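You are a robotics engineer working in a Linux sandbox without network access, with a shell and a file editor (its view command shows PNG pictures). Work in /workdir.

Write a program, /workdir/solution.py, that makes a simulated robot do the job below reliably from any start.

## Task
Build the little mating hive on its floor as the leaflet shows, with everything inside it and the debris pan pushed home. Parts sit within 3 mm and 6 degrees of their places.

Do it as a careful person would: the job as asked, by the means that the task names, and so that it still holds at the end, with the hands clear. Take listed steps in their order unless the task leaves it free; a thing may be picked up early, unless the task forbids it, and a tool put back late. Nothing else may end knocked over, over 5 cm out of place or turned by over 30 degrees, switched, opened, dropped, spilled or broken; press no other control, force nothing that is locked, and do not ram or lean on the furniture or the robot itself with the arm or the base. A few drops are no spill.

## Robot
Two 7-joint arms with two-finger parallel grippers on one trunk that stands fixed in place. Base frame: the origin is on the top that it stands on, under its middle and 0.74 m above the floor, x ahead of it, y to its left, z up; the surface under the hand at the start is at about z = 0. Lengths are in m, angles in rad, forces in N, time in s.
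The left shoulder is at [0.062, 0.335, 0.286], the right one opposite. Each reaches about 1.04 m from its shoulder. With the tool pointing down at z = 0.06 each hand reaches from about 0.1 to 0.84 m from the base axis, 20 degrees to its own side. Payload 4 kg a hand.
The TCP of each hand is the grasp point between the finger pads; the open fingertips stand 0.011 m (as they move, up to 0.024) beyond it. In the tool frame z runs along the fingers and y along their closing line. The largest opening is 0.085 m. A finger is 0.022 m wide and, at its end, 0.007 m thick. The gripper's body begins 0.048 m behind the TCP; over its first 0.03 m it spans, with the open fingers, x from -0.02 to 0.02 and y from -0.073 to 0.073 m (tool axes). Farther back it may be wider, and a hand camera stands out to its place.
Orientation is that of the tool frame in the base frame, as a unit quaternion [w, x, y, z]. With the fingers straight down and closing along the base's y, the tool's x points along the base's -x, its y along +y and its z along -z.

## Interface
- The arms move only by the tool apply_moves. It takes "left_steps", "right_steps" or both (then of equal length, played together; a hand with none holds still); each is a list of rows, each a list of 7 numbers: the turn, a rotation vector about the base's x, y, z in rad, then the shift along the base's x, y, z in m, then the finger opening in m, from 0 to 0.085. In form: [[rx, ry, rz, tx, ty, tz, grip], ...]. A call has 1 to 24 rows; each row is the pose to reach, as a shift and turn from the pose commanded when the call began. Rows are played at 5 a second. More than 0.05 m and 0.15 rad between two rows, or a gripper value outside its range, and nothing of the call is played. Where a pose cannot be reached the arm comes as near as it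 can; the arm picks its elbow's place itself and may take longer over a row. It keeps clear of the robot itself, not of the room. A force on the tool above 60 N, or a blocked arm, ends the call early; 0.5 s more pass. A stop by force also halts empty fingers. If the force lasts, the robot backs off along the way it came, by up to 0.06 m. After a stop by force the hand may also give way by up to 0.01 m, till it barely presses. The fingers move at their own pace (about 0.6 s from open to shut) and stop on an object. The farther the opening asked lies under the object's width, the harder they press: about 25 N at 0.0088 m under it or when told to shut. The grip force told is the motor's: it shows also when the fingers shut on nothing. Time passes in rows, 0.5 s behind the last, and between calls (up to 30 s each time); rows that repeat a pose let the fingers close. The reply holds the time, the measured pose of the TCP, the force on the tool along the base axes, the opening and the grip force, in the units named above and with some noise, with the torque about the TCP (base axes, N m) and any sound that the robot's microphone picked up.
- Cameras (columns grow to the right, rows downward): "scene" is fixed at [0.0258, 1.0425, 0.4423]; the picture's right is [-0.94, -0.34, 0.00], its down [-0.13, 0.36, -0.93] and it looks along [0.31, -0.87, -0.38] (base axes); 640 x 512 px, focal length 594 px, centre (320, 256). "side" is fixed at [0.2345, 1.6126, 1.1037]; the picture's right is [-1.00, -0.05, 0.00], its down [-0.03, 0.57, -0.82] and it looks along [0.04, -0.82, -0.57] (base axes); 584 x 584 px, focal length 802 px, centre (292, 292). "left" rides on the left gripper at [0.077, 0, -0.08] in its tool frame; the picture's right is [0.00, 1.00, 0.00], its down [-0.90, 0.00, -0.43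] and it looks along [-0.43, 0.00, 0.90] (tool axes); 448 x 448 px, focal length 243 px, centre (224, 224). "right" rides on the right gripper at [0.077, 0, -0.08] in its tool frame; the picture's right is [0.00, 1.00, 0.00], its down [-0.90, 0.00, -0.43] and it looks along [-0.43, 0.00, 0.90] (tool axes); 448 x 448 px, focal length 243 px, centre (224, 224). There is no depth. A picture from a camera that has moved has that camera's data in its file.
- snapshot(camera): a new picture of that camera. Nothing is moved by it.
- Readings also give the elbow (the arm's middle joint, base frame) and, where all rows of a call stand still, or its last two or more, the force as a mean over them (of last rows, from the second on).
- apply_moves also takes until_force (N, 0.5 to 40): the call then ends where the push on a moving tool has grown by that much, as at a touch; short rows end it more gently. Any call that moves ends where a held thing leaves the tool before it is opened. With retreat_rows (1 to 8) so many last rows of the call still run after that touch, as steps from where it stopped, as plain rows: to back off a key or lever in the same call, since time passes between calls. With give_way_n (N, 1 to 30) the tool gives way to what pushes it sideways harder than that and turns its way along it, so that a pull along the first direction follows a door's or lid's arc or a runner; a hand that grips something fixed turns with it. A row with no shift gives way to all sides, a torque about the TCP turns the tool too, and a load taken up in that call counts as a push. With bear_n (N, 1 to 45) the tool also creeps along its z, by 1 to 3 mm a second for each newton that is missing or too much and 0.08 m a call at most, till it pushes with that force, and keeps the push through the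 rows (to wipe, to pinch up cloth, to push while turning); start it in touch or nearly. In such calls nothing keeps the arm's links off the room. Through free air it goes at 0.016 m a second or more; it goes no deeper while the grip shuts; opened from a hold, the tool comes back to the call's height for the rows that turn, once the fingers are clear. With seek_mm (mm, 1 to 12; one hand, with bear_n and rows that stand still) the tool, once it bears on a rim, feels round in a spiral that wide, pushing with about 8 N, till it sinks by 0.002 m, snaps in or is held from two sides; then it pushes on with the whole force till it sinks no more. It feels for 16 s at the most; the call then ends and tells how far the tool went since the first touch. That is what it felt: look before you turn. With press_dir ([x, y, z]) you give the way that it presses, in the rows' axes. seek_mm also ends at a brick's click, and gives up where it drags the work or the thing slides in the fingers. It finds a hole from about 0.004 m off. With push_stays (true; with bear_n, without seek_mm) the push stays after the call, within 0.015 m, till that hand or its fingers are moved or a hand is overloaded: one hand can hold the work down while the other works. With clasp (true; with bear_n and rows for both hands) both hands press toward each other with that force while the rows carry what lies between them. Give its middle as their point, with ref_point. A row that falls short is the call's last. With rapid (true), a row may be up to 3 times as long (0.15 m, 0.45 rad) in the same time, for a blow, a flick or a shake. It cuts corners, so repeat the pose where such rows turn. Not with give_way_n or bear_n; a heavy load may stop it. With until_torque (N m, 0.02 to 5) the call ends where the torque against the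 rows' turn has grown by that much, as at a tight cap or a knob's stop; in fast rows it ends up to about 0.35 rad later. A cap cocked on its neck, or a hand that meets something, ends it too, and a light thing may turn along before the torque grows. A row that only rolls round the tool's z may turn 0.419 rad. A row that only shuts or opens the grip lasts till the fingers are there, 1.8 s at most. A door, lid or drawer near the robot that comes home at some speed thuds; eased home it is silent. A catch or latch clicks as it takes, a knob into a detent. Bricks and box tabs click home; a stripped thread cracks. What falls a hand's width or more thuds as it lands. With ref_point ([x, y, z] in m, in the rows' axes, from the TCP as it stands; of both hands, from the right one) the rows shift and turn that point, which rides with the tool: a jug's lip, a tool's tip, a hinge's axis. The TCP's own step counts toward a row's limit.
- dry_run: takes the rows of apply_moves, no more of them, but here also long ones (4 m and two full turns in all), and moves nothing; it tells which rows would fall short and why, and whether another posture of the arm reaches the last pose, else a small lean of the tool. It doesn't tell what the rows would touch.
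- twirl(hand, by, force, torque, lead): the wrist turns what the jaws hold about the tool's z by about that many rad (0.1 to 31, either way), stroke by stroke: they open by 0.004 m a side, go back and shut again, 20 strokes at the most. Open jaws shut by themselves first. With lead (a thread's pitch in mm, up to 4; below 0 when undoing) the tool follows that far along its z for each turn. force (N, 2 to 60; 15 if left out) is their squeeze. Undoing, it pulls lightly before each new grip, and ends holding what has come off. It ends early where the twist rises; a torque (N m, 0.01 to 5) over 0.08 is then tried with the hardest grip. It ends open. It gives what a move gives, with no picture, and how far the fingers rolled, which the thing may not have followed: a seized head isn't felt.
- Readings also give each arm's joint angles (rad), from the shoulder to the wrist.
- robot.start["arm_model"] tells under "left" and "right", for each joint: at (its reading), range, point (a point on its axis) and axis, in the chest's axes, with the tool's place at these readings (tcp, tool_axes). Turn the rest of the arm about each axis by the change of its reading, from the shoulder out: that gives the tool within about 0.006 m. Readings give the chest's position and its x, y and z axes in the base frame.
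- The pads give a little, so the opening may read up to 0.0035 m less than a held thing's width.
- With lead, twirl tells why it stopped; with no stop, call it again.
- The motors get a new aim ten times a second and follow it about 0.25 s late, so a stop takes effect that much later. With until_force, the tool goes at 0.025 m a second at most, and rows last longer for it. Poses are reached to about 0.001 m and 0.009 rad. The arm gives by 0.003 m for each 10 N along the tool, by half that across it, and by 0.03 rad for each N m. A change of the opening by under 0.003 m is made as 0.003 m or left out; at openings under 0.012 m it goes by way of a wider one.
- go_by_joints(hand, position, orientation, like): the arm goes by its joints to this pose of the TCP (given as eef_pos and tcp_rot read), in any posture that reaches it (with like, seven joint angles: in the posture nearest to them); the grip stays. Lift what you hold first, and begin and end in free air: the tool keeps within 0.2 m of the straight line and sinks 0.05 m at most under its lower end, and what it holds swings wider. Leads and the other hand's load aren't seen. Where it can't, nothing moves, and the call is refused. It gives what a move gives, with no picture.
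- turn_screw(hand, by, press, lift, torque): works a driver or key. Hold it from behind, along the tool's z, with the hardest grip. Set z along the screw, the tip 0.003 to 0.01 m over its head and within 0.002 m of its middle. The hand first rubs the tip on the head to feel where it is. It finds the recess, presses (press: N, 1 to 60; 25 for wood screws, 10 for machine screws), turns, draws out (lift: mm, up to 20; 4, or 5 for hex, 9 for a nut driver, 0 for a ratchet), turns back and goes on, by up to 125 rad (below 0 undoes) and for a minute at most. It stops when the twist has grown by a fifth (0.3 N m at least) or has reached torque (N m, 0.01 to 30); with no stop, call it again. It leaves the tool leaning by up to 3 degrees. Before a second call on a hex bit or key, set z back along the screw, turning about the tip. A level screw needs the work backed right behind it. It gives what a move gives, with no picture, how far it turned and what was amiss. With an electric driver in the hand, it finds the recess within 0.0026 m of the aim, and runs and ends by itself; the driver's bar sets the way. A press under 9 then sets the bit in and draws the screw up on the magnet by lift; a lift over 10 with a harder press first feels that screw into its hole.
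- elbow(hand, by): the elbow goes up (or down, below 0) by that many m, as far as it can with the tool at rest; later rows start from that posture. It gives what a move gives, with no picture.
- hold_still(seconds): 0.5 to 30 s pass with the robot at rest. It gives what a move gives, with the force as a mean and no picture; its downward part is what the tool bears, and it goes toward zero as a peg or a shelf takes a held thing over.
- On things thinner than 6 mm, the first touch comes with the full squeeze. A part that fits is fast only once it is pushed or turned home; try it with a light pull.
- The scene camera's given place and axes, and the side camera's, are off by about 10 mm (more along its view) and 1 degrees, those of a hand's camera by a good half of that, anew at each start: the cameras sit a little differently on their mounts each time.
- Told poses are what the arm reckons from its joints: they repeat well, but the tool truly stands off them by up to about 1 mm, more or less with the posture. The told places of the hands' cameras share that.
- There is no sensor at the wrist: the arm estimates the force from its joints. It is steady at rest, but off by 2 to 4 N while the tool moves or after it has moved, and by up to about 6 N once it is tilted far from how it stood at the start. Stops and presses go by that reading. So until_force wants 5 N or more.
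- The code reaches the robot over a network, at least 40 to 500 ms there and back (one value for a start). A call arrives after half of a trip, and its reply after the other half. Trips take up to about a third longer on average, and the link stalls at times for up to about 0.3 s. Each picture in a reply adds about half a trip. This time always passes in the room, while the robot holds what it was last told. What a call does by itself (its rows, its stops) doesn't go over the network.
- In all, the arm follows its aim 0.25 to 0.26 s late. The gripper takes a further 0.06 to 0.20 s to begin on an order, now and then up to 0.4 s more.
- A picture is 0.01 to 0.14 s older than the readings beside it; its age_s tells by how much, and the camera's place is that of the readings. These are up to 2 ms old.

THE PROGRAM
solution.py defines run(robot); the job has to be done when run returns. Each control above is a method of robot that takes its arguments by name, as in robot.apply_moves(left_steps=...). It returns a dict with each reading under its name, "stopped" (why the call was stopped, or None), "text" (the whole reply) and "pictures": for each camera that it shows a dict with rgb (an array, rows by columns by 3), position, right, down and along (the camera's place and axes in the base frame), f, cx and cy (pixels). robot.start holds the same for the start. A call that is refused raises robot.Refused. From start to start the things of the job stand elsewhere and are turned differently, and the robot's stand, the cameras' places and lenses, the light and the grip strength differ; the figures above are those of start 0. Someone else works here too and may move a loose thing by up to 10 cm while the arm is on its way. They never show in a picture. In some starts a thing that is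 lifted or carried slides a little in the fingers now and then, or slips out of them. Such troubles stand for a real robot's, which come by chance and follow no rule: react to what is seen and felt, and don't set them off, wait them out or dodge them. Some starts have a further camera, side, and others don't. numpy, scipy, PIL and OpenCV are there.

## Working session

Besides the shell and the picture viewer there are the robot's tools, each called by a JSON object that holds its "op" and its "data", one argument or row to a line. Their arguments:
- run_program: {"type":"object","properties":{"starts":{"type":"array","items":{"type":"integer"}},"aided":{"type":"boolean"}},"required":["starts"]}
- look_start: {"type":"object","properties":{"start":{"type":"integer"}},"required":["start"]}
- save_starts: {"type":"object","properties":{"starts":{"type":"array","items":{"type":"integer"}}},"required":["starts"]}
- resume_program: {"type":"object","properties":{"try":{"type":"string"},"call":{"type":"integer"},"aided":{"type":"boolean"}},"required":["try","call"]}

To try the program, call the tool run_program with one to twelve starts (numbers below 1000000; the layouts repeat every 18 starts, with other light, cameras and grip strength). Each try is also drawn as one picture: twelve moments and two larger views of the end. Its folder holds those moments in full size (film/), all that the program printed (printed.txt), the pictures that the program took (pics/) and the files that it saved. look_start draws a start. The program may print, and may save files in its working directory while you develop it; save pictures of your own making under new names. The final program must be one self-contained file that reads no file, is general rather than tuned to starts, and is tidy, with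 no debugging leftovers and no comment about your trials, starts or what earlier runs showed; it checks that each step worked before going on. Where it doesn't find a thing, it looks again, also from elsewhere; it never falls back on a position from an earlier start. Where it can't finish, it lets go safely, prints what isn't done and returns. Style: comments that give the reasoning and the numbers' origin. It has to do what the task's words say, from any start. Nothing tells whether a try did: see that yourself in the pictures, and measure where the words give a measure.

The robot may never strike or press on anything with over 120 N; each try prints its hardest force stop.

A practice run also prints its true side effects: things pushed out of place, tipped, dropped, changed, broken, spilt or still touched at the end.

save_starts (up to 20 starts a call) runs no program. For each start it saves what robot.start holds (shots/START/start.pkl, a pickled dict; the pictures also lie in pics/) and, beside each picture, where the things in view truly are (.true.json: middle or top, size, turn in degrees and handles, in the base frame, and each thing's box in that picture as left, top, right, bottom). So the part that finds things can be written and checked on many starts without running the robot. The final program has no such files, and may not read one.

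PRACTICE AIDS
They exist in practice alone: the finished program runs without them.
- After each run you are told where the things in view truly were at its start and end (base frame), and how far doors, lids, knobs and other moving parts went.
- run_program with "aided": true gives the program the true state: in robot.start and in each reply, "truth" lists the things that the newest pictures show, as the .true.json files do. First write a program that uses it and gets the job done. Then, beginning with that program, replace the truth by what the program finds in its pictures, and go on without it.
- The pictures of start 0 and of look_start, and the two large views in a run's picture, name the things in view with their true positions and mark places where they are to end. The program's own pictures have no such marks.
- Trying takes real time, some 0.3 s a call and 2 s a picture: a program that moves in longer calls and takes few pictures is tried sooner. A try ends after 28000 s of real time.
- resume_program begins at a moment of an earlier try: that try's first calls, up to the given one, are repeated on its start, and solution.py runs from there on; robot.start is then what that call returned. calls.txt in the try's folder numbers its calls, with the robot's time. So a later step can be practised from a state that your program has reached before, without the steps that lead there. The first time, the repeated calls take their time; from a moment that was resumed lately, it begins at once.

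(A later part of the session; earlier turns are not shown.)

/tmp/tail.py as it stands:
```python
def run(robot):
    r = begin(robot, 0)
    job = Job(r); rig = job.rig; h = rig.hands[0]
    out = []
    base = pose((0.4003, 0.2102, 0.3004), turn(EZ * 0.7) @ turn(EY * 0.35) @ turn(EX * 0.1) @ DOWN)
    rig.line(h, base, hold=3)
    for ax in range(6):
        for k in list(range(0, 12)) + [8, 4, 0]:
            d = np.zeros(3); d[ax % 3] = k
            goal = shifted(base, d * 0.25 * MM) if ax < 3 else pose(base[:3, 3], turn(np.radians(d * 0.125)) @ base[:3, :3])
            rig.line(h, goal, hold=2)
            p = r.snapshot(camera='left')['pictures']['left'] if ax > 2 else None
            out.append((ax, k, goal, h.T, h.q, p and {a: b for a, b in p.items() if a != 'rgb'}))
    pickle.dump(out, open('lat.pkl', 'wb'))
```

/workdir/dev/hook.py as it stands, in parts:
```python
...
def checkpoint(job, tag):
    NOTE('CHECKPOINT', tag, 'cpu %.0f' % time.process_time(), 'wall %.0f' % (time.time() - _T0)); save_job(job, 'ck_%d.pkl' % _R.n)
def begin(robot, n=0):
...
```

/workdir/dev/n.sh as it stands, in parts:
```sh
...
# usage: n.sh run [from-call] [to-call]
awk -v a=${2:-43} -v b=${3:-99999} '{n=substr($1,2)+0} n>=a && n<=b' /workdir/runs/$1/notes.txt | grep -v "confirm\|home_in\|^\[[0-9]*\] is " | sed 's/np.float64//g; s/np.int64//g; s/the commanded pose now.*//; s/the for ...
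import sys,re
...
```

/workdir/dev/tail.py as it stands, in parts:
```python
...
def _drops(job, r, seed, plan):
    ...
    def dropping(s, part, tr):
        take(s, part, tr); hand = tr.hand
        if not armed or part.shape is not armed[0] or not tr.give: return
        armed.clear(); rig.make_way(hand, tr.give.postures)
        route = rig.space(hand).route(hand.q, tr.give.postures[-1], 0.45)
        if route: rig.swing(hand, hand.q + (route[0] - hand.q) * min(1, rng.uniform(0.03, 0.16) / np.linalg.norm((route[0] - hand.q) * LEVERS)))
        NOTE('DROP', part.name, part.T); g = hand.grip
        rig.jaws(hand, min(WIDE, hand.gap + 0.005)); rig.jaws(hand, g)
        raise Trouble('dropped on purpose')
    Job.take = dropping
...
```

```bash
cd /workdir && cat > dev/b.sh <<'E'
#!/bin/bash
# brief log: b.sh run [from] [to]
awk -v a=${2:-43} -v b=${3:-99999} '{n=substr($1,2)+0} n>=a && n<=b' /workdir/runs/$1/notes.txt | grep -E "^\[[0-9]+\] (TROUBLE|DROP|PASS|TAKE|hunt|CHECKPOINT|REFUSED|Trace)" | python3 -c "
import sys,re
out=[]
for l in sys.stdin:
    l=l.strip(); n,k,r=(l.split(' ',2)+[''])[:3]
    if k=='TAKE': m=re.match(r'(.*) (left|right) lean (\S+) .*open (\S+) cost (\S+)',r); r='%s%.0f o%s c%s'%(m[2][0],float(m[3]),m[4],m[5]); k='take'
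    elif k=='hunt': m=re.match(r'(.*) <.*tilt (\S+)> \[ *(\S+)',r); r='%s t%.0f %.2f'%(m[1].split()[0],float(m[2]),float(m[3]))
    elif k=='PASS': r=''
    elif k=='DROP': r=r.split(' <')[0]
    elif k=='CHECKPOINT': k='OK'; r=r.split(' cpu')[0][6:]
    elif k=='TROUBLE':
        if 'on purpose' in r: continue
        k='!'; r=re.sub(r'\(stopped.*?: (.{18}).*',r'(\1)',r.replace('the ',''))[:60]
    s=(k+' '+r).strip()
    if out and out[-1][1]==s: out[-1][2]+=1
    else: out.append([n,s,1])
print('; '.join((n if s[0] in '!DP' else '')+s+(' x%d'%c if c>1 else '') for n,s,c in out))"
E
chmod +x dev/b.sh; for s in 1 6 5 9 13 2 17; do echo "== $s"; dev/b.sh 022_start$s | cut -c1-1300; done; echo == 0;  dev/b.sh 022_start0 | cut -c1-1500
```

```text
== 1
OK; take r0 o69 c0.131; [62]DROP feeder; hunt feeder t0 0.84; hunt feeder t0 0.82; take l12 o59 c1.16; OK feeder; take l0 o56 c1.1; [151]DROP candy; hunt candy t11 0.15; hunt candy t10 0.10; hunt candy t8 0.14; hunt candy t0 0.15; hunt candy t83 0.16; hunt candy t90 0.15; hunt candy t86 0.12; hunt candy t84 0.29; take l0 o56 c1.37; OK candy; take l24 o32 c3; [253]DROP entrance wall; hunt end t6 0.83; take l24 o32 c3.69; OK entrance wall; take l12 o32 c1.04; [330]DROP side wall; hunt side t64 0.83; hunt side t64 0.84; hunt queen t5 0.22; take l90 o36.3 c14.7; [365]PASS; OK side wall; take l12 o22 c2.85; [439]DROP end wall; hunt end t71 0.90; hunt end t71 0.89; hunt side t4 0.79; [459]! no hand can bring end wall to its place x13
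== 6
OK; take r0 o49 c0.075; take l24 o69 c3.08; [88]DROP feeder; hunt feeder t0 0.87; hunt feeder t0 0.88; take l12 o69 c0.682; OK feeder; take l0 o32 c0.198; [172]DROP side wall; hunt side t90 0.84; hunt side t90 0.82; take l90 o36.3 c14.3; [206]PASS; OK side wall; take l12 o32 c0.81; [280]DROP side wall; hunt side t0 0.77; hunt side t0 0.78; take l0 o32 c0.758; OK side wall; take l12 o32 c1.49; [359]DROP entrance wall; hunt entrance t62 0.93; hunt entrance t62 0.90; take l135 o32 c17.7; [393]PASS; REFUSED go_by_joints it found no way there; nothing moved {'hand': 'left', 'position': [0.3279273337936133, 0.21396141671593316, 0.33665660648822576], 'orientation': [0.6787966060865206, 0.7057164084507789, -0.18041905786820261, -0.09299721483305079], 'like': [-0.7396988470017412, 0.7083499388802703, -0.4691999738659748, 1.9238988383629199, -0.7491917230777024, 1.709703327292478, 1.0844029807124633]}; [397]! robot refused a move (it found no way there; nothing moved); [397]PASS; REFUSED go_by_joints it found no way there; nothing moved {'hand': 'right', 'position': [0.5273594803787668, -0.0700226349760551, 0.5444284252608429], 'orientation': [0.010205336608341489, 0.15028821054266506, 0.5456009590025558, 0.8243960810266417], 'like': [-0.0428239597632121, 0.4353357024349562, 0.006407980849
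== 5
OK; take l0 o32 c0.308; OK side wall; take r0 o32 c0.316; OK side wall; take r12 o30 c0.985; [157]DROP excluder; hunt excluder t89 0.82; hunt excluder t89 0.79; take r90 o32 c14.5; [193]PASS; REFUSED go_by_joints it found no way there; nothing moved {'hand': 'right', 'position': [0.3664712093010627, 0.0478357466839654, 0.41928766447416776], 'orientation': [-0.14914248797337512, -0.19756085322659928, 0.7913815838209095, 0.5589645931028178], 'like': [0.26439742309583036, 0.45224185646121434, 0.0006795098696032094, 1.5905762951408817, -1.1621801081914398, 1.6215868429420894, -2.633715663585945]}; [194]! robot refused a move (it found no way there; nothing moved); [194]PASS; OK excluder; take l12 o36 c1.74; [266]DROP entrance block; hunt entrance t90 0.81; hunt entrance t90 0.83; take r72 o74 c13.3; [303]PASS; REFUSED go_by_joints it found no way there; nothing moved {'hand': 'right', 'position': [0.33297133655356626, 0.08762115048029062, 0.4149333961345689], 'orientation': [-0.1279068539329111, 0.6978482667071878, -0.6906781725012092, -0.14004033490801326], 'like': [0.8236654872053752, 0.23214304665000504, 0.0008183340150600935, 1.3171462901668454, -0.2785929598816922, 1.3284151749768007, -2.3521424365682386]}; [303]! robot refused a move (it found no way there; nothing moved); [303
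== 9
OK side wall; take r12 o32 c0.406; [105]DROP side wall; hunt side t90 0.80; hunt side t90 0.77; take l90 o36.3 c13.7; [140]PASS; OK side wall; take r12 o30 c1.21; [210]DROP excluder; hunt excluder t0 0.70; hunt excluder t3 0.72; take r12 o30 c1.66; OK excluder; take l36 o36 c3.69; [294]DROP entrance block; hunt entrance t90 0.78; hunt entrance t90 0.75; take l48 o74 c5.97; take r0 o36 c0.388; [364]! entrance block met something on its way; OK entrance block; take l0 o42 c1.45; [442]DROP frame; hunt frame t82 0.81; hunt frame t82 0.82; take r90 o22 c15; [479]PASS; OK frame
== 13
OK; take l0 o49 c0.0717; take r0 o32 c0.0761; OK side wall; take r0 o32 c0.279; REFUSED go_by_joints it found no way there; nothing moved {'hand': 'left', 'position': [0.46327044172537646, 0.23035320752173316, 0.14198581364097945], 'orientation': [-0.3101482882914717, -0.2465154419122028, 0.724382785741498, -0.5641876956209595], 'like': [-0.4162503885286359, 1.083994647699884, 0.000802519599368434, 1.6449355341638134, -0.9612712460753327, 1.6349225344793763, -2.7413285500423425]}; OK side wall; take r12 o42 c0.748; [184]DROP frame; hunt frame t78 0.69; hunt frame t78 0.65; hunt frame t19 0.78; take r48 o42 c3.72; OK frame; take r45 o26 c17.5; [265]PASS; OK frame; take r0 o30 c6.87; [334]! jaws missed excluder; take r0 o30 c7.38; [346]! jaws missed excluder; take r0 o30 c7.73; [352]! frame rack isn't where it was; hunt frame t20 0.76; take r0 o30 c7.84; [374]! jaws missed excluder; take r0 o30 c8.44; [380]! excluder has moved; take r0 o30 c8.73; [396]DROP excluder; hunt excluder t90 0.43; hunt excluder t89 0.46; hunt excluder t90 0.53; hunt excluder t89 0.43 x2; hunt excluder t90 0.43; hunt excluder t25 0.48; hunt excluder t25 0.56; hunt excluder t26 0.58; [448]! no hand can bring excluder to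 its place x8; take r0 o36 c2.49; [465]DROP entrance block; hunt entrance t84 0.81; hunt e
== 2
OK; take r0 o49 c0.0915; take l0 o40 c0.129; [85]DROP debris pan; hunt debris t12 0.72; hunt debris t12 0.70; take r0 o40 c0.32; take r0 o40 c0.0515; OK debris pan; take r12 o69 c1.3; [204]DROP feeder; hunt feeder t90 0.80; hunt feeder t90 0.69; take l30 o26 c8.66; [238]! jaws missed feeder; take l30 o26 c9.3; [244]! feeder has moved; take l30 o26 c13; [257]! jaws missed feeder; take l30 o26 c12.7; [269]! jaws missed feeder; take l30 o26 c17.2; [275]! feeder has moved; [275]! no hand can bring feeder to its place x8; take l0 o38 c0.189; [292]DROP crown board; hunt crown t0 0.81; hunt crown t0 0.78; hunt queen t83 0.48; take l0 o38 c0.457; [364]! crown board sits 3.0 mm and 1 degrees off its place; OK crown board; take l0 o45.6 c0.129; [376]! queen cell isn't where it was; hunt queen t80 0.50; hunt queen t83 0.49; hunt queen t85 0.51; hunt queen t86 0.57; take r60 o45.6 c6.36; [407]! queen cell isn't where it was; hunt queen t85 0.48 x3; hunt queen t84 0.53; hunt queen t85 0.56; take r60 o45.6 c6.77; [441]! queen cell isn't where it was; hunt queen t84 0.45; hunt queen t84 0.46 x2; hunt queen t84 0.51; hunt queen t85 0.55; take l48 o45.6 c6.19; [483]DROP queen cell; hunt queen t76 0.56; hunt queen t76 0.59; take l48 o45.6 c5.03; OK queen cell; take r0 o38 c0.166; [568]DROP roof; h
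== 17
[51]! feeder has moved; take r0 o69 c1.47; [67]DROP feeder; hunt feeder t90 0.78; hunt feeder t90 0.80; [88]! no hand can bring feeder to its place x12; take l24 o74 c2.19; [105]DROP entrance block; hunt entrance t90 0.86; hunt entrance t90 0.87; take l108 o74 c2.67; take l36 o74 c7.28; [263]! entrance block won't go in; take r0 o36 c0.114; [288]! entrance block didn't come up; hunt entrance t90 0.83; hunt entrance t90 0.89; take l48 o74 c6.46; take l0 o36 c0.37; [515]! entrance block won't go in; take l0 o36 c0.37; OK entrance block; take l0 o38 c0.16; [647]DROP crown board; hunt crown t8 0.85; hunt crown t8 0.84; take l12 o38 c0.798; OK crown board; take l0 o45.6 c0.238; [734]DROP queen cell; hunt queen t0 0.84; hunt queen t0 0.79; take l0 o45.6 c0.519; OK queen cell; take r0 o38 c0.216; [816]DROP roof; hunt roof t0 0.76; hunt roof t0 0.79; take r0 o38 c0.504; [891]! roof sits 2.8 mm and 2 degrees off its place; OK roof
== 0
OK; take l0 o49 c0.0592; take r0 o69 c0.18; [87]DROP feeder; hunt feeder t90 0.85; hunt feeder t90 0.84; take r75 o26 c12.8; take l0 o69 c0.0829; OK feeder; take l12 o56 c6.09; [193]DROP candy; hunt candy t72 0.05; hunt candy t85 0.11; hunt candy t85 0.06; hunt candy t84 0.06; hunt candy t11 0.11; hunt candy t9 0.18; hunt candy t77 0.05; hunt candy t15 0.25; take r24 o85 c5.62; OK candy; take r0 o32 c1.05; [302]DROP end wall; hunt end t9 0.45; hunt end t88 0.48; hunt end t25 0.12; hunt end t61 0.17; hunt end t90 0.28; hunt end t60 0.25; hunt end t58 0.34; hunt end t89 0.26; [374]! not found: end wall; hunt end t75 0.26; hunt end t76 0.23; hunt end t90 0.24; hunt end t66 0.19; hunt end t90 0.22; hunt end t55 0.25; hunt end t90 0.29; hunt end t22 0.02; [444]! not found: end wall; hunt end t85 0.10; hunt end t82 0.20; hunt end t90 0.18; hunt end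 t90 0.21; hunt end t90 0.23; hunt end t56 0.24; hunt end t89 0.26; hunt end t89 0.27; [522]! not found: end wall; hunt end t90 0.29; hunt end t90 0.27; hunt end t90 0.28; hunt end t80 0.24; hunt end t90 0.20; hunt end t90 0.30; hunt end t90 0.29; hunt end t89 0.17; [595]! not found: end wall; hunt end t82 0.12; hunt end t90 0.27; hunt end t78 0.25; hunt end t90 0.24; hunt end t90 0.20; hunt end t90 0.25; hunt end t82 0.02; hunt end t84 0.02; [672]! not found: end wall; hunt end t80 0.07; hunt end t81 0.02; hunt end t84 0.03; hunt end t53 0.03; hunt end t52 0.03; hunt end t79 0.03; hunt end t79 0.17; hunt end t84 0.03; [730]! not found: e
```

```bash
cd /workdir; ls; wc -l src/*.py; ls dev; cat dev/cfg.txt; cat dev/b.sh; cat dev/mk.sh
```

```text
__pycache__
dev
pics
runs
shots
solution.py
src
start0
   104 src/a_geometry.py
   115 src/b_arm.py
   284 src/c_shapes.py
   477 src/d_vision.py
   106 src/dd_hunt.py
   219 src/e_world.py
   264 src/f_planning.py
   249 src/g_robot.py
   256 src/h_transfer.py
   834 src/i_job.py
  2908 total
b.sh
base.py
bev.py
cfg.txt
col.py
colplot.py
ed.py
ev.py
exp.py
fall.py
hook.py
kf.py
kin.py
layouts.py
meas.py
mk.sh
mo.py
models.py
n.sh
off.py
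pics.py
ref.py
replay.py
rooms.pkl
s.sh
sheet.py
sv.py
tail.py
tr.py
{'upto':15,'drops':{0:[-1,-2,-3,-4,-5],1:[-1,-2,-4,-5,-3],6:[-1,-5,-6,-4,-3],5:[5,6,-7,-8,-9,-10],9:[5,-6,-7,-8,-9],13:[5,6,-9,-10,-7,-8],2:[-0.5,-1,-12,-13,-14],17:[-1,-8,-12,-13,-14]}}
#!/bin/bash
# brief log: b.sh run [from] [to]
awk -v a=${2:-43} -v b=${3:-99999} '{n=substr($1,2)+0} n>=a && n<=b' /workdir/runs/$1/notes.txt | grep -E "^\[[0-9]+\] (TROUBLE|DROP|PASS|TAKE|hunt|CHECKPOINT|REFUSED|Trace)" | python3 -c "
import sys,re
out=[]
for l in sys.stdin:
    l=l.strip(); n,k,r=(l.split(' ',2)+[''])[:3]
    if k=='TAKE': m=re.match(r'(.*) (left|right) lean (\S+) .*open (\S+) cost (\S+)',r); r='%s%.0f o%s c%s'%(m[2][0],float(m[3]),m[4],m[5]); k='take'
    elif k=='hunt': m=re.match(r'(.*) <.*tilt (\S+)> \[ *(\S+)',r); r='%s t%.0f %.2f'%(m[1].split()[0],float(m[2]),float(m[3]))
    elif k=='PASS': r=''
    elif k=='DROP': r=r.split(' <')[0]
    elif k=='CHECKPOINT': k='OK'; r=r.split(' cpu')[0][6:]
    elif k=='TROUBLE':
        if 'on purpose' in r: continue
        k='!'; r=re.sub(r'\(stopped.*?: (.{18}).*',r'(\1)',r.replace('the ',''))[:60]
    s=(k+' '+r).strip()
    if out and out[-1][1]==s: out[-1][2]+=1
    else: out.append([n,s,1])
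print('; '.join((n if s[0] in '!DP' else '')+s+(' x%d'%c if c>1 else '') for n,s,c in out))"
#!/bin/bash
# usage: mk.sh tail.py  -> solution.py = src + hooks + tail
cd /workdir; cat src/*.py dev/hook.py "$@" > solution.py; python3 -m py_compile solution.py && wc -l solution.py
```

```bash
cd /workdir; cat src/i_job.py
```

```text
# ----------------------------------------------------------------------------
# The job.
# ----------------------------------------------------------------------------
DOWN = np.diag([-1.0, 1, -1])
# How far under a thing's width the jaws are sent: 10 mm gives the full grip.
SQUEEZE = {CANDY: 3 * MM}
# The things that stand safely on the bare table.
STABLE = FLOOR, PAN, FEEDER, CANDY, BLOCK, CROWN, CELL, ROOF
# Till the walls are found the arms keep between their own columns, and within 0.75 m.
CAGE = Shape(mirrored(box(900, (400, 900), (0, 1500), PLAIN), 1) + box((750, 900), 400, (0, 1500), PLAIN), spacing=1.0)
GROUND = Thing("ground", None, np.eye(4))
TRIES = 14
BY_TABLE, BY_HAND = "by way of the table", "from hand to hand"
# The slot is 14 mm high and the pan 12: the heights over its bottom at which the pan is tried.
PAN_LIFTS = 1.4 * MM, 2.2 * MM, 0.6 * MM, 3 * MM


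def slab(height):
    """Stands for whatever hasn't been seen yet."""
    return Thing("unseen", Shape(box(1500, 1500, (0, height), PLAIN), spacing=1.0), np.eye(4))


class Job:
    def __init__(self, robot):
        self.world = World()
        self.rig = Rig(robot, self.world)
        self.floor = self.world.floor
        self.built, self.site, self.witness, self.pan_tries = [], None, None, 0
        # Of the held part: the step that puts it back, and by which way its grip is to be changed first.
        self.origin, self.staging = None, None
        self.failures = collections.Counter()

    # ---- Looking round ----

    def survey(self):
        """Find everything, and learn the cameras' mounts from it."""
        world, rig = self.world, self.rig
        # Till the table has been seen, the hands stay high and the limbs over 200 mm.
        world.scene, world.unseen = [], [slab(200)]
        views = []
        for hand in rig.hands:
            rig.rise(hand, 0.42)
        # The hand that is farthest over on the other's side goes first.
        order = sorted(rig.hands, key=lambda h: h.T[1, 3] * np.sign(h.arm.shoulder[1]))
        for hand in order:
            posture = hand.arm.solve(pose((0.33, 0.2 * np.sign(hand.arm.shoulder[1]), 0.45), DOWN), 0)[0][0]
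            rig.travel(hand, np.r_[posture[:6], 2.4 * np.sign(hand.q[6])])
        for hand in order:
            start = hand.q
            for quarter in range(4):
                rig.swing(hand, start - quarter * np.pi / 2 * np.sign(start[6]) * np.eye(7)[6])
                views.append(rig.picture(hand))
            hand.camera.learn_table(views[-4:])
        world.unseen = []
        world.find(world.room, views)
        self.first_calibration(views)
        self.search([world.room, world.floor, world.wall_rack, world.frame_rack, world.crown, world.pan, world.roof,
                     world.feeder, world.candy, world.block, world.cell], views, [world.stand])
        # Close and slanting views of the floor fix the mounts along their lines of sight.
        corners = carry(self.floor.T, FLOOR.balls[:12, :3])
        for hand in order:
            for side in 1, -1:
                wanted = unit(EZ + side * 0.7 * EY)
                views.append(rig.look(corners, 0.27, [hand], lambda directions: 3 * (1 - directions @ wanted)))
        views = [view for view in views if view]
        self.calibrate(views)
        for thing in world.crown, *world.side_walls:
            world.orient(thing, views, world.scene)

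    def first_calibration(self, views):
        """Learn the mounts roughly from the floor, which has the most edges, wherever it seems to be."""
        world, floor = self.world, self.floor
        floor.T = np.eye(4)
        for floor.T in likely_places(views, world.scene, [floor], world.on_table, 3):
            world.admit(floor)
            world.orient(floor, views, world.scene)
            if self.calibrate(views):
                return
            world.forget(floor)
            for view in views:
                view.camera.error, view.slip = np.zeros((2, 6))

    def calibrate(self, views):
        """Learn the mounts from the floor, then from all that is known; tells whether the floor showed."""
        world = self.world
        locked = careful_fit(views, world.scene, {self.floor: standing(10 * MM, 0.1)}, [[self.floor]], mounts=True)
        world.orient(self.floor, locked, world.scene)
        parts = [thing for thing in world.scene if thing.shape in GRASPS]
        free = {thing.on or thing: standing(10 * MM, 0.1) for thing in parts}
        for thing in free:
            world.confirm(thing, views, False)
        free.update({thing: standing(0.5 * MM, 0.01) for thing in parts if thing.on})
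        fit(views, world.scene, free, parts, (3, 2, 2, 1.5, 1.5, 1.5), mounts=True)
        for view in locked:
            view.camera.doubt = 2 * MM
        for view in views:
            view.mask_robot()
        return bool(locked)

    def search(self, things, views, optional=(), near=None):
        """Find these things in the views, looking further where the table has been seen worst."""
        world, rig = self.world, self.rig
        places = np.mgrid[-0.3:1.15:0.04, -1:1:0.04, 0.02:1].reshape(3, -1).T
        for _ in range(12):
            for thing in [*things, *optional]:
                if thing not in world.scene and views:
                    world.find(thing, views, near)
            lost = [thing for thing in things if thing not in world.scene]
            spots = places[world.on_table(places[:, :2], 0.04)]
            spots = spots[room_from_things(np.c_[spots + 0.03 * EZ, 0 * spots[:, 0]][:, None], world.scene) > 0.03]
            spots = spots[room_from_balls(np.c_[spots, 0 * spots[:, 0]][:, None], np.vstack([POLE_BALLS] + [h.column() for h in rig.hands])) > 0.01]
            seen = np.zeros(len(spots))
            for view in views:
                points = carry(inverse(view.T), spots)
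                seen += view.visible(points, world.scene) * (0.6 / np.linalg.norm(points, axis=1)) ** 2
            need = np.exp(-seen) * (1 if near is None else np.exp(-np.linalg.norm(spots - near[0], axis=1) ** 2 / near[1] ** 2))
            if not lost:
                return
            apart_squared = ((spots[:, None] - spots) ** 2).sum(2)
            middle = (np.exp(-apart_squared / 0.15 ** 2) @ need).argmax()
            patch = spots[np.argsort(apart_squared[middle] / need)[:12]]
            more = self.look_from_afar(patch + 0.15 * EZ, 0.25)
            views += more
            places = places if more else places[np.linalg.norm(places - spots[middle], axis=1) > 0.15]
        raise Trouble("not found: " + ", ".join(thing.name for thing in lost))

    def look_from_afar(self, points, distance, dislike=None):
        """A list with a picture, if a camera gets there with the hands kept over whatever hasn't been seen."""
        world, rig = self.world, self.rig
        for hand in rig.hands:
            rig.rise(hand, 0.2 + (2 * hand.load.shape.radius if hand.load else 0))
        world.unseen = [slab(150)] + [Thing("unseen walls", CAGE, np.eye(4))] * (world.room not in world.scene)
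        try:
            view = rig.look(points, distance, None, dislike)
        finally:
            world.unseen = []
        return [view] if view else []

    # ---- Choosing where to build ----

    def unplaced(self, shape):
        return [thing for thing in self.world.things if thing.shape is shape and thing not in self.built]

    def host(self, step):
        """The thing that has the step's seat."""
        return next((thing for thing in self.world.things if thing.shape is step.on), GROUND)

    def ways(self, step):
        return step.ways(self.host(step).T)

    def takes(self, part, at=None, pinching=False):
        """Each hand's ways to take the part; those that have failed before are dearer."""
        choices = GRASPS[part.shape] + (pinches(part.shape) if pinching else [])
        return {hand: {grasp: found._replace(cost=found.cost + self.failures[hand, part] + self.failures[hand, grasp])
                       for grasp, found in takings(self.rig, hand, part, part.T if at is None else at, choices).items()}
                for hand in self.rig.hands}

    def rehearse(self, site, takes, limit):
        """What all the steps would cost with the floor at this site, as far as the limit."""
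        poses = [(thing, thing.on, thing.at) for thing in self.world.things]
        self.floor.T, total, left = site, 0, list(takes)
        for step in STEPS:
            part = next(part for part in left if part.shape is step.shape)
            left.remove(part)
            ways = self.ways(step)
            transfer = best_transfer(self.rig, part, ways, takes[part])
            if transfer is None:
                # A part can be set down and taken afresh, if only some grasp brings it to its seat.
                possible = any(givings(self.rig, hand, part, ways, GRASPS[part.shape]) for hand in self.rig.hands)
                total += 12 if possible and part.shape in STABLE else 40 if possible else np.inf
            else:
                total += min(transfer.cost, 12)
            part.on, part.at = self.host(step), step.seat
            if total > limit:
                break
        for thing, thing.on, thing.at in poses:
            pass
        return total

    def choose_site(self):
        """Where to build: where the floor is, if the job can be done there, else on free table.

        It needs room all round, and 150 mm before the slot for the pan and the hand that brings it.
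        """
        world, rig = self.world, self.rig
        parts = [thing for thing in world.things if thing.shape in GRASPS and thing is not self.floor]
        takes = {part: self.takes(part) for part in parts}
        pan_way = [chain((x, -0.075, 0.008), (x, -0.19, 0.008), 0.012) for x in (-0.05, 0, 0.05)]
        hands_over = [(0, -0.215, 0.02, 0.01), (0, -0.215, 0.11, 0.03), (-0.13, 0, 0.13, 0.03)]
        balls = np.vstack([FLOOR.balls[:40] * [1, 1, 1, 0], *pan_way, hands_over])
        others = [thing for thing in world.scene if thing not in (self.floor, world.pan)]
        poses, costs = free_places(rig, level(self.floor.T), balls, others, 0.05, 24)
        clear = room_from_things(placed(poses, FLOOR.balls), [world.pan], table=False) > 0.01
        here = self.floor.T
        # Moving the floor is reckoned as dear as setting a part down on the way.
        best, chosen = np.inf, here
        if len(poses) and not differ(poses[0], here, 2 * MM, 0.03):
            best = self.rehearse(here, takes, np.inf) - 8
        NOTE("site here", here, best, len(poses))
        floor_takes = self.takes(self.floor)
        for site in itertools.islice(spread_out(poses[clear], costs[clear]), 8):
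            if best < 22:
                break
            transfer = best_transfer(rig, self.floor, self.ways(set_down(self.floor, site)), floor_takes)
            total = np.inf if transfer is None else transfer.cost + self.rehearse(site, takes, best - transfer.cost)
            NOTE("site", site, transfer and transfer.cost, total)
            if total < best:
                best, chosen = total, site
        if best == np.inf:
            raise Trouble("no place on the table has room to build in")
        return chosen

    # ---- Measuring ----

    def locate(self, hand, part):
        """Bring the part's pose, and its neighbours', up to date from the hand's camera."""
        world = self.world
        views = [self.rig.picture(hand)]
        base = part.on or part
        if not world.find(base, views, (base.middle(), MOVED), True):
            raise Trouble(f"the {base.name} isn't where it was")
        if part.on:
            free = {base: standing(MM, 0.01), part: ASKEW if base is self.floor else IN_RACK}
            fit(views, world.scene, free, family(base, world.scene))
            if part.shape is SIDE_WALL:
                world.orient(part, views, world.scene)
            NOTE("racked", part.name, part.T, support(views, world.scene, [part]))
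        world.refresh(views, part.middle(), [base])

    def pictures(self, hand):
        return [self.rig.picture(h) for h in (hand, self.witness) if h]

    def measure(self, views, part, host=GROUND, doubt=ASKEW):
        """Fit the part, held or just let go, and the host with all on it to the views; tells the part's support."""
        world, base, hand = self.world, host.on or host, self.holder()
        if hand and not hand.holds():
            raise Trouble(f"the {part.name} has slipped out")
        group = [thing for thing in family(base, world.scene) if thing is not part and base is not GROUND]
        free = {thing: standing(5 * MM, 0.05) if thing is base else SEATED for thing in group}
        free[part] = IN_JAWS if hand else doubt
        for afresh in False, True:
            was = part.at, base.T
            base.T = level(base.T)
            if hand:
                hand.square_load()
            careful_fit(views, world.scene, free, [things for things in ([part], group) if things])
            found, ground = support(views, world.scene, [part]), support(views, world.scene, group)
            NOTE("measure", part.name, inverse(host.T) @ part.T, "in hand", (part.at - was[0])[:3, 3] * 1000, "base", (base.T - was[1])[:3, 3] * 1000,
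                 np.array(found), np.array(ground), [round(support([v], world.scene, [part]).edges, 2) for v in views])
            moved, slid = ground.length > 300 and ground.edges < 0.45, hand and found.score < FAIR
            if afresh or not (moved or slid):
                break
            if moved and not world.find(base, views, (base.middle(), MOVED)):
                raise Trouble(f"the {base.name} isn't where it was")
            if slid:
                world.follow(part, views, 1.7 if hand.grasp.straight else 0.7)
        if hand and missing(found, part.shape):
            raise Trouble(f"the {part.name} isn't seen in the jaws")
        return found

    def call_witness(self, hand, points, postures, anew=False):
        """Bring the other hand's camera to where it sees these points, clear of the hand's postures.

        A picture tells little along its line of sight.  The holder's own camera looks along
        the pads, so the witness looks across them; anew, it looks square to how it did before.
        """
        rig = self.rig
        across = unit([side * hand.T[:3, 1] + 0.7 * EZ for side in (1, -1)])
        before = unit((rig.other(hand).T @ MOUNT)[:3, 3] - points.mean(0))

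        def dislike(directions):
            sights = np.linspace(0.01, 0.2, 20)[:, None, None, None] * directions[:, None] + points
            hidden = room_from_balls(np.concatenate([sights, 0 * sights[..., :1]], -1).transpose(1, 2, 0, 3), holder) < 2 * MM
            return 3 * (abs(directions @ before) if anew else 1 - (directions @ across.T).max(1)) + 2 * hidden.mean(1)

        holder = hand.arm.balls(postures[len(postures) // 2], hand.gap)[0]
        keep_off = hand.arm.balls(postures, WIDE, hand.load_balls()).reshape(-1, 4) + [0, 0, 0, 0.015]
< truncated lines 279-544 >
...itness
        rig.make_way(hand, plan.postures)
        rig.travel(hand, plan.postures[-1])
        self.seen_near(self.pictures(hand), pan, self.floor)
        if not self.pan_started() or math.dist(pan.T[:2, 3], expected[:2, 3]) > 4 * MM:
            raise Trouble("the debris pan isn't where it was let go")
        rig.jaws(hand, grasp.width)
        home, behind, _ = self.floor.T @ places @ grasp.tool
        inward = self.floor.T[:3, 1]
        try:
            if rig.line(hand, behind, until_force=7):
                raise Trouble("the hand met something on its way to the debris pan")
            rig.line(hand, shifted(home, 7 * MM * inward), 3 * MM, until_force=12)
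            pan.on, pan.at = self.floor, PAN_HOME
            rig.line(hand, shifted(hand.aim, -10 * MM * inward))
        finally:
            rig.line(hand, shifted(hand.aim, 0.08 * EZ))
            rig.jaws(hand, WIDE)
        return hand

    def place_pan(self):
        pan = self.world.pan
        if pan.on is self.floor and self.looks_seated(pan, PAN_IN):
            return
        if self.holder() or not self.pan_within(8 * MM, 0.15, -0.03, 0.12):
            self.settle_floor()
            self.locate(*self.deliver(PAN_BEFORE))
        if not self.pan_started():
            self.start_pan()
        self.check(self.pictures(self.push_home()), pan, PAN_IN)

    # ---- Checking ----

    def seen_near(self, views, part, host, doubt=ASKEW):
        """Measure a part that has been let go; if it doesn't show where it should, it has to be looked for."""
        found = self.measure(views, part, host, doubt)
        if missing(found, part.shape):
            part.fix_to(None)
            self.world.forget(part)
            raise Trouble(f"the {part.name} isn't where it was let go")
        return found

    def check(self, views, part, step):
        """See that the part lies in the step's seat, and count it as built in."""
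        host = self.host(step)
        found = self.seen_near(views, part, host, IN_SLOT if part.shape is PAN else ASKEW)
        distance, angle = min((apart(inverse(host.T) @ part.T, seat) for seat in step.seats), key=lambda found: found[1])
        NOTE("CHECK", part.name, distance * 1000, np.degrees(angle), np.array(found))
        # The job allows 3 mm and 6 degrees.  The candy has only to lie in the feeder.
        if part.shape is not CANDY and (distance > 2.7 * MM or angle > 0.08 and part.shape is not CELL):
            raise Trouble(f"the {part.name} sits {distance / MM:.1f} mm and {math.degrees(angle):.0f} degrees off its place")
        self.built.append(part)

    def look_twice(self, part):
        """Pictures of the part from two directions, as square to each other as may be."""
        points, views = carry(part.T, part.shape.balls[:30, :3]), []
        for _ in range(2):
            sights = unit(np.reshape([view.T[:3, 3] - part.middle() for view in views], (-1, 3)))
            view = self.rig.look(points, 0.14 + part.shape.radius, None, lambda directions: 3 * abs(directions @ sights.T).sum(1))
            views += [view] if view else []
        return views

    def looks_seated(self, part, step):
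        """Look afresh at a part that seemed to sit badly, before it is taken out again."""
        try:
            self.check(self.look_twice(part), part, step)
        except Trouble:
            if part not in self.world.scene:
                raise
        return part in self.built

    # ---- The whole ----

    def holder(self):
        return next((hand for hand in self.rig.hands if hand.load), None)

    def detour(self, part, takes, step=None, limit=np.inf):
        """The cost of a way by a free place on the table, the step to that place, and the transfer there.

        With a step, the part must get on from there to that seat, at a cost under the limit.  It
        is stood upright if that can be done; else a fallen part is laid down as it lies.
        """
        rig, options = self.rig, []
        others = [thing for thing in self.world.scene if thing is not part and thing.on is not part]
        for rest, lying_down in (level(part.T), False), (part.shape.rested(part.T), True):
            if options or lying_down and rest[2, 2] > 0.9:
                break
            spots = spread_out(*free_places(rig, rest, part.shape.balls[:30], others, 0.07, 8))
            for tried, spot in enumerate(itertools.islice(spots, 400)):
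                first = best_transfer(rig, part, self.ways(set_down(part, spot)), takes)
                second = first and best_transfer(rig, part, self.ways(step or set_down(part, spot)), self.takes(part, spot, lying_down))
                if second:
                    options.append((first.cost + second.cost if second.cost < limit else np.inf, set_down(part, spot), first))
                if len(options) == 8 or tried > 40 and (options or part.T[2, 2] < 0.9):
                    break
        return min([(np.inf, None, None), *options], key=lambda option: option[0])

    def plan(self, step):
        """A part for the step, its transfer (or None), and by which way its grip is to be changed (or None)."""
        # One that sits badly in the hive comes first, then one that lies loose, perhaps on its twins.
        ranked = collections.defaultdict(list)
        for part in self.unplaced(step.shape):
            ranked[0 if part.on is self.floor else 1 if part.on is None else 2].append(part)
        for _, parts in sorted(ranked.items()):
            best = np.inf, parts[0], None, None
            for pinching in False, True:
                for part in parts:
                    best = min([best, *self.options(step, part, self.takes(part, pinching=pinching), best[0])], key=lambda option: option[0])
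                if best[0] < 18:
                    break
            if best[2]:
                break
        return best[1:]

    def options(self, step, part, takes, limit):
        """Costs, with what plan tells, for bringing the part to the step's seat: straight, or
        where that is dear or can't be done, by way of the table or the other hand."""
        direct = best_transfer(self.rig, part, self.ways(step), takes)
        if direct:
            limit = min(limit, direct.cost)
            yield direct.cost, part, direct, None
        if limit > 11 and part.shape in STABLE and any(takes.values()):
            cost, _, transfer = self.detour(part, takes, step, limit - 6)
            limit = min(limit, cost + 3)
            yield cost + 3, part, transfer, BY_TABLE
        if limit > 18 and any(takes.values()):
            gives = self.givings(part, step)
            for hand, take in takes.items():
                for grasp in sorted(take, key=lambda grasp: grasp.cost + take[grasp].cost)[:60:3]:
                    for cost, _ in onward(part.shape, grasp, gives[self.rig.other(hand)], gives[hand])[:1]:
                        cost += grasp.cost + take[grasp].cost
                        yield cost, part, Transfer(hand, grasp, take[grasp], None, cost), BY_HAND

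    def fetch(self, step):
        """Take a part for the step, or else a loose part that is in its way; tells the hand."""
        world = self.world
        wanted, transfer, self.staging = part, _, _ = self.plan(step)
        ends = np.array([wanted.middle(), self.ways(step)[0][0, :3, 3]])
        for other in [thing for thing in world.scene if thing.shape in STABLE and thing.on is None and thing not in (wanted, self.floor)]:
            if transfer is None and other.shape.distance(carry(inverse(other.T), ends)).min() < 0.15:
                world.forget(other)
                freed = self.plan(step)[1]
                world.admit(other)
                part, transfer, self.staging = other, freed and self.detour(other, self.takes(other))[2], BY_TABLE
        if transfer is None:
            raise Trouble(f"no hand can bring the {wanted.name} to its place")
        try:
            self.take(part, transfer)
        except Trouble:
            self.failures.update({(transfer.hand, part): 0.3, (transfer.hand, transfer.grasp): 0.3})
            raise
        return transfer.hand

    def put_aside(self, hand, step=None):
        """Set the held part where it can be taken afresh, for the step if there is one; tells whether there is such a place."""
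        part, aside = hand.load, None
        if part.shape in STABLE:
            aside = self.detour(part, {hand: {hand.grasp_as_it_is(): Fit(None, hand.q[None], 0, 0)}}, step)[1]
        aside = aside or self.origin and self.held_fit(hand, self.origin) and self.origin
        if aside:
            self.insert(hand, aside)
            self.locate(hand, part)
        return bool(aside)

    def deliver(self, step):
        """Bring a part to the step's seat, changing the grip on it where that is needed; tells the hand and the part."""
        for _ in range(5):
            hand = self.holder() or self.fetch(step)
            part = hand.load
            if not self.staging and self.held_fit(hand, step):
                self.insert(hand, step)
                return hand, part
            by_table = self.staging == BY_TABLE if self.staging else part.shape in STABLE
            changes = (self.put_aside, self.pass_on) if by_table else (self.pass_on, self.put_aside)
            if not (any(change(hand, step) for change in changes) if part.shape is step.shape else self.put_aside(hand)):
                # With no other grip to be had, this one has to do.
                self.staging = None
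        raise Trouble(f"no grip brings the {part.name} to its place")

    def settle_floor(self):
        """Have the floor stand where the job can be done, also if someone has moved it."""
        def astray():
            return self.site is None or differ(self.floor.T, self.site, 0.03, 0.3)

        hand = self.holder()
        if hand is None and astray():
            self.site = self.choose_site()
        if hand.load is self.floor if hand else astray():
            self.locate(*self.deliver(set_down(self.floor, self.site)))

    def place(self, step):
        if not any(part.on is self.floor and self.looks_seated(part, step) for part in self.unplaced(step.shape)):
            hand, part = self.deliver(step)
            self.check(self.pictures(hand), part, step)

    def reseat(self, part, views):
        """Whether the part has dropped into its rack or a seat that was below it; then it rides on that again."""
        was = part.T
        for step in (step for step in (self.origin, *STEPS[1:], PAN_IN) if step and step.on and step.shape is part.shape):
            host = self.host(step)
            for at in host.T @ np.array(step.seats):
                filled = any(other.shape is part.shape and not differ(other.T, at, 0.01, np.pi) for other in self.world.scene if other is not part)
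                if not filled and not differ(level(was, at), at, 0.025, np.pi if part.shape is CELL else 0.5):
                    part.T = at
                    self.world.admit(part)
                    if self.measure(views, part, host).score > SURE:
                        part.fix_to(host.on or host)
                        return True
                    self.world.forget(part)
        part.T = was
        return False

    def look_for(self, thing):
        """Find a thing that has fallen or been moved, and see what it has done to its neighbours.

        It is looked for from three sides, and then from more and ever farther round.
        """
        world, views, was = self.world, [], thing.middle() * [1, 1, 0]
        square = 0.06 * np.array([[*corner, 0.5] for corner in CORNERS])
        for attempt in range(10):
            place = thing.middle() * [1, 1, 0] + (attempt > 3) * turn(EZ * 2.4 * attempt) @ EX * 0.025 * attempt
            sights = unit(np.reshape([view.T[:3, 3] - place for view in views[-3:]], (-1, 3)))
            views += self.look_from_afar(place + square, 0.32, lambda ways: 3 * ((ways @ sights.T).clip(0) ** 4).sum(1) + 2 * abs(ways[:, 2] - 0.8))
            if attempt < 2 or len(views) < 2:
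                continue
            if thing.shape not in GRASPS or thing is self.floor:
                # A rack is known by its parts; if those have been knocked over, it stands where it did.
                if world.find(thing, views, (was, 0.25)) or attempt > 3 and thing is not self.floor:
                    world.admit(thing)
            elif not self.reseat(thing, views) and world.hunt(thing, views[-5:], 0.2 + 0.02 * attempt):
                # Close pictures tell its ways round apart.
                views += self.look_twice(thing)
                world.hunt(thing, views[-4:], 0.06)
            if thing in world.scene:
                return world.review(views, thing.middle(), [thing, *self.built])
        self.search([thing], views, near=(was, 0.3))

    def recover(self):
        """Look for what has been lost from the jaws or from sight."""
        world, hand = self.world, self.holder()
        if hand and not hand.holds():
            world.forget(hand.load)
            self.let_go(hand, hand.grasp.width + 12 * MM, None)
        for thing in world.things:
            if thing.on is None and thing not in world.scene and thing is not world.stand:
                self.look_for(thing)

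    def persist(self, action, *arguments):
        """Try a step again after each trouble, up to TRIES times."""
        for attempt in range(TRIES):
            try:
                if attempt and action != self.survey:
                    self.recover()
                return action(*arguments)
            except Trouble as trouble:
                last = trouble
                NOTE("TROUBLE", trouble)
        raise last

    def build(self):
        self.persist(self.survey)
        self.persist(self.place_pan)
        for step in STEPS[1:]:
            self.persist(self.place, step)

    def stand_back(self):
        """Put down what is still held, and draw the arms up out of the way."""
        rig, hand = self.rig, self.holder()
        if hand and hand.holds():
            with contextlib.suppress(Trouble):
                self.put_aside(hand)
        if hand and hand.load:
            # With nowhere to take it, the part is lowered till it rests.
            if hand.holds():
                rig.line(hand, shifted(hand.aim, -EZ * hand.aim[2, 3]), until_force=6)
            self.let_go(hand, hand.grasp.width + 12 * MM, None)
        for hand in rig.hands:
            if self.floor in self.world.scene:
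                rig.park(hand, np.array([[*self.floor.middle(), 0.25]]))


def run(robot):
    job = Job(robot)
    try:
        job.build()
    except Trouble as trouble:
        print(f"Stopped: {trouble}.")
    with contextlib.suppress(Trouble):
        job.stand_back()
    left = [thing.name for step in dict.fromkeys(step.shape for step in STEPS) for thing in job.unplaced(step)]
    print("Not in place: " + ", ".join(left) + "." if left else "The hive is built.")
```

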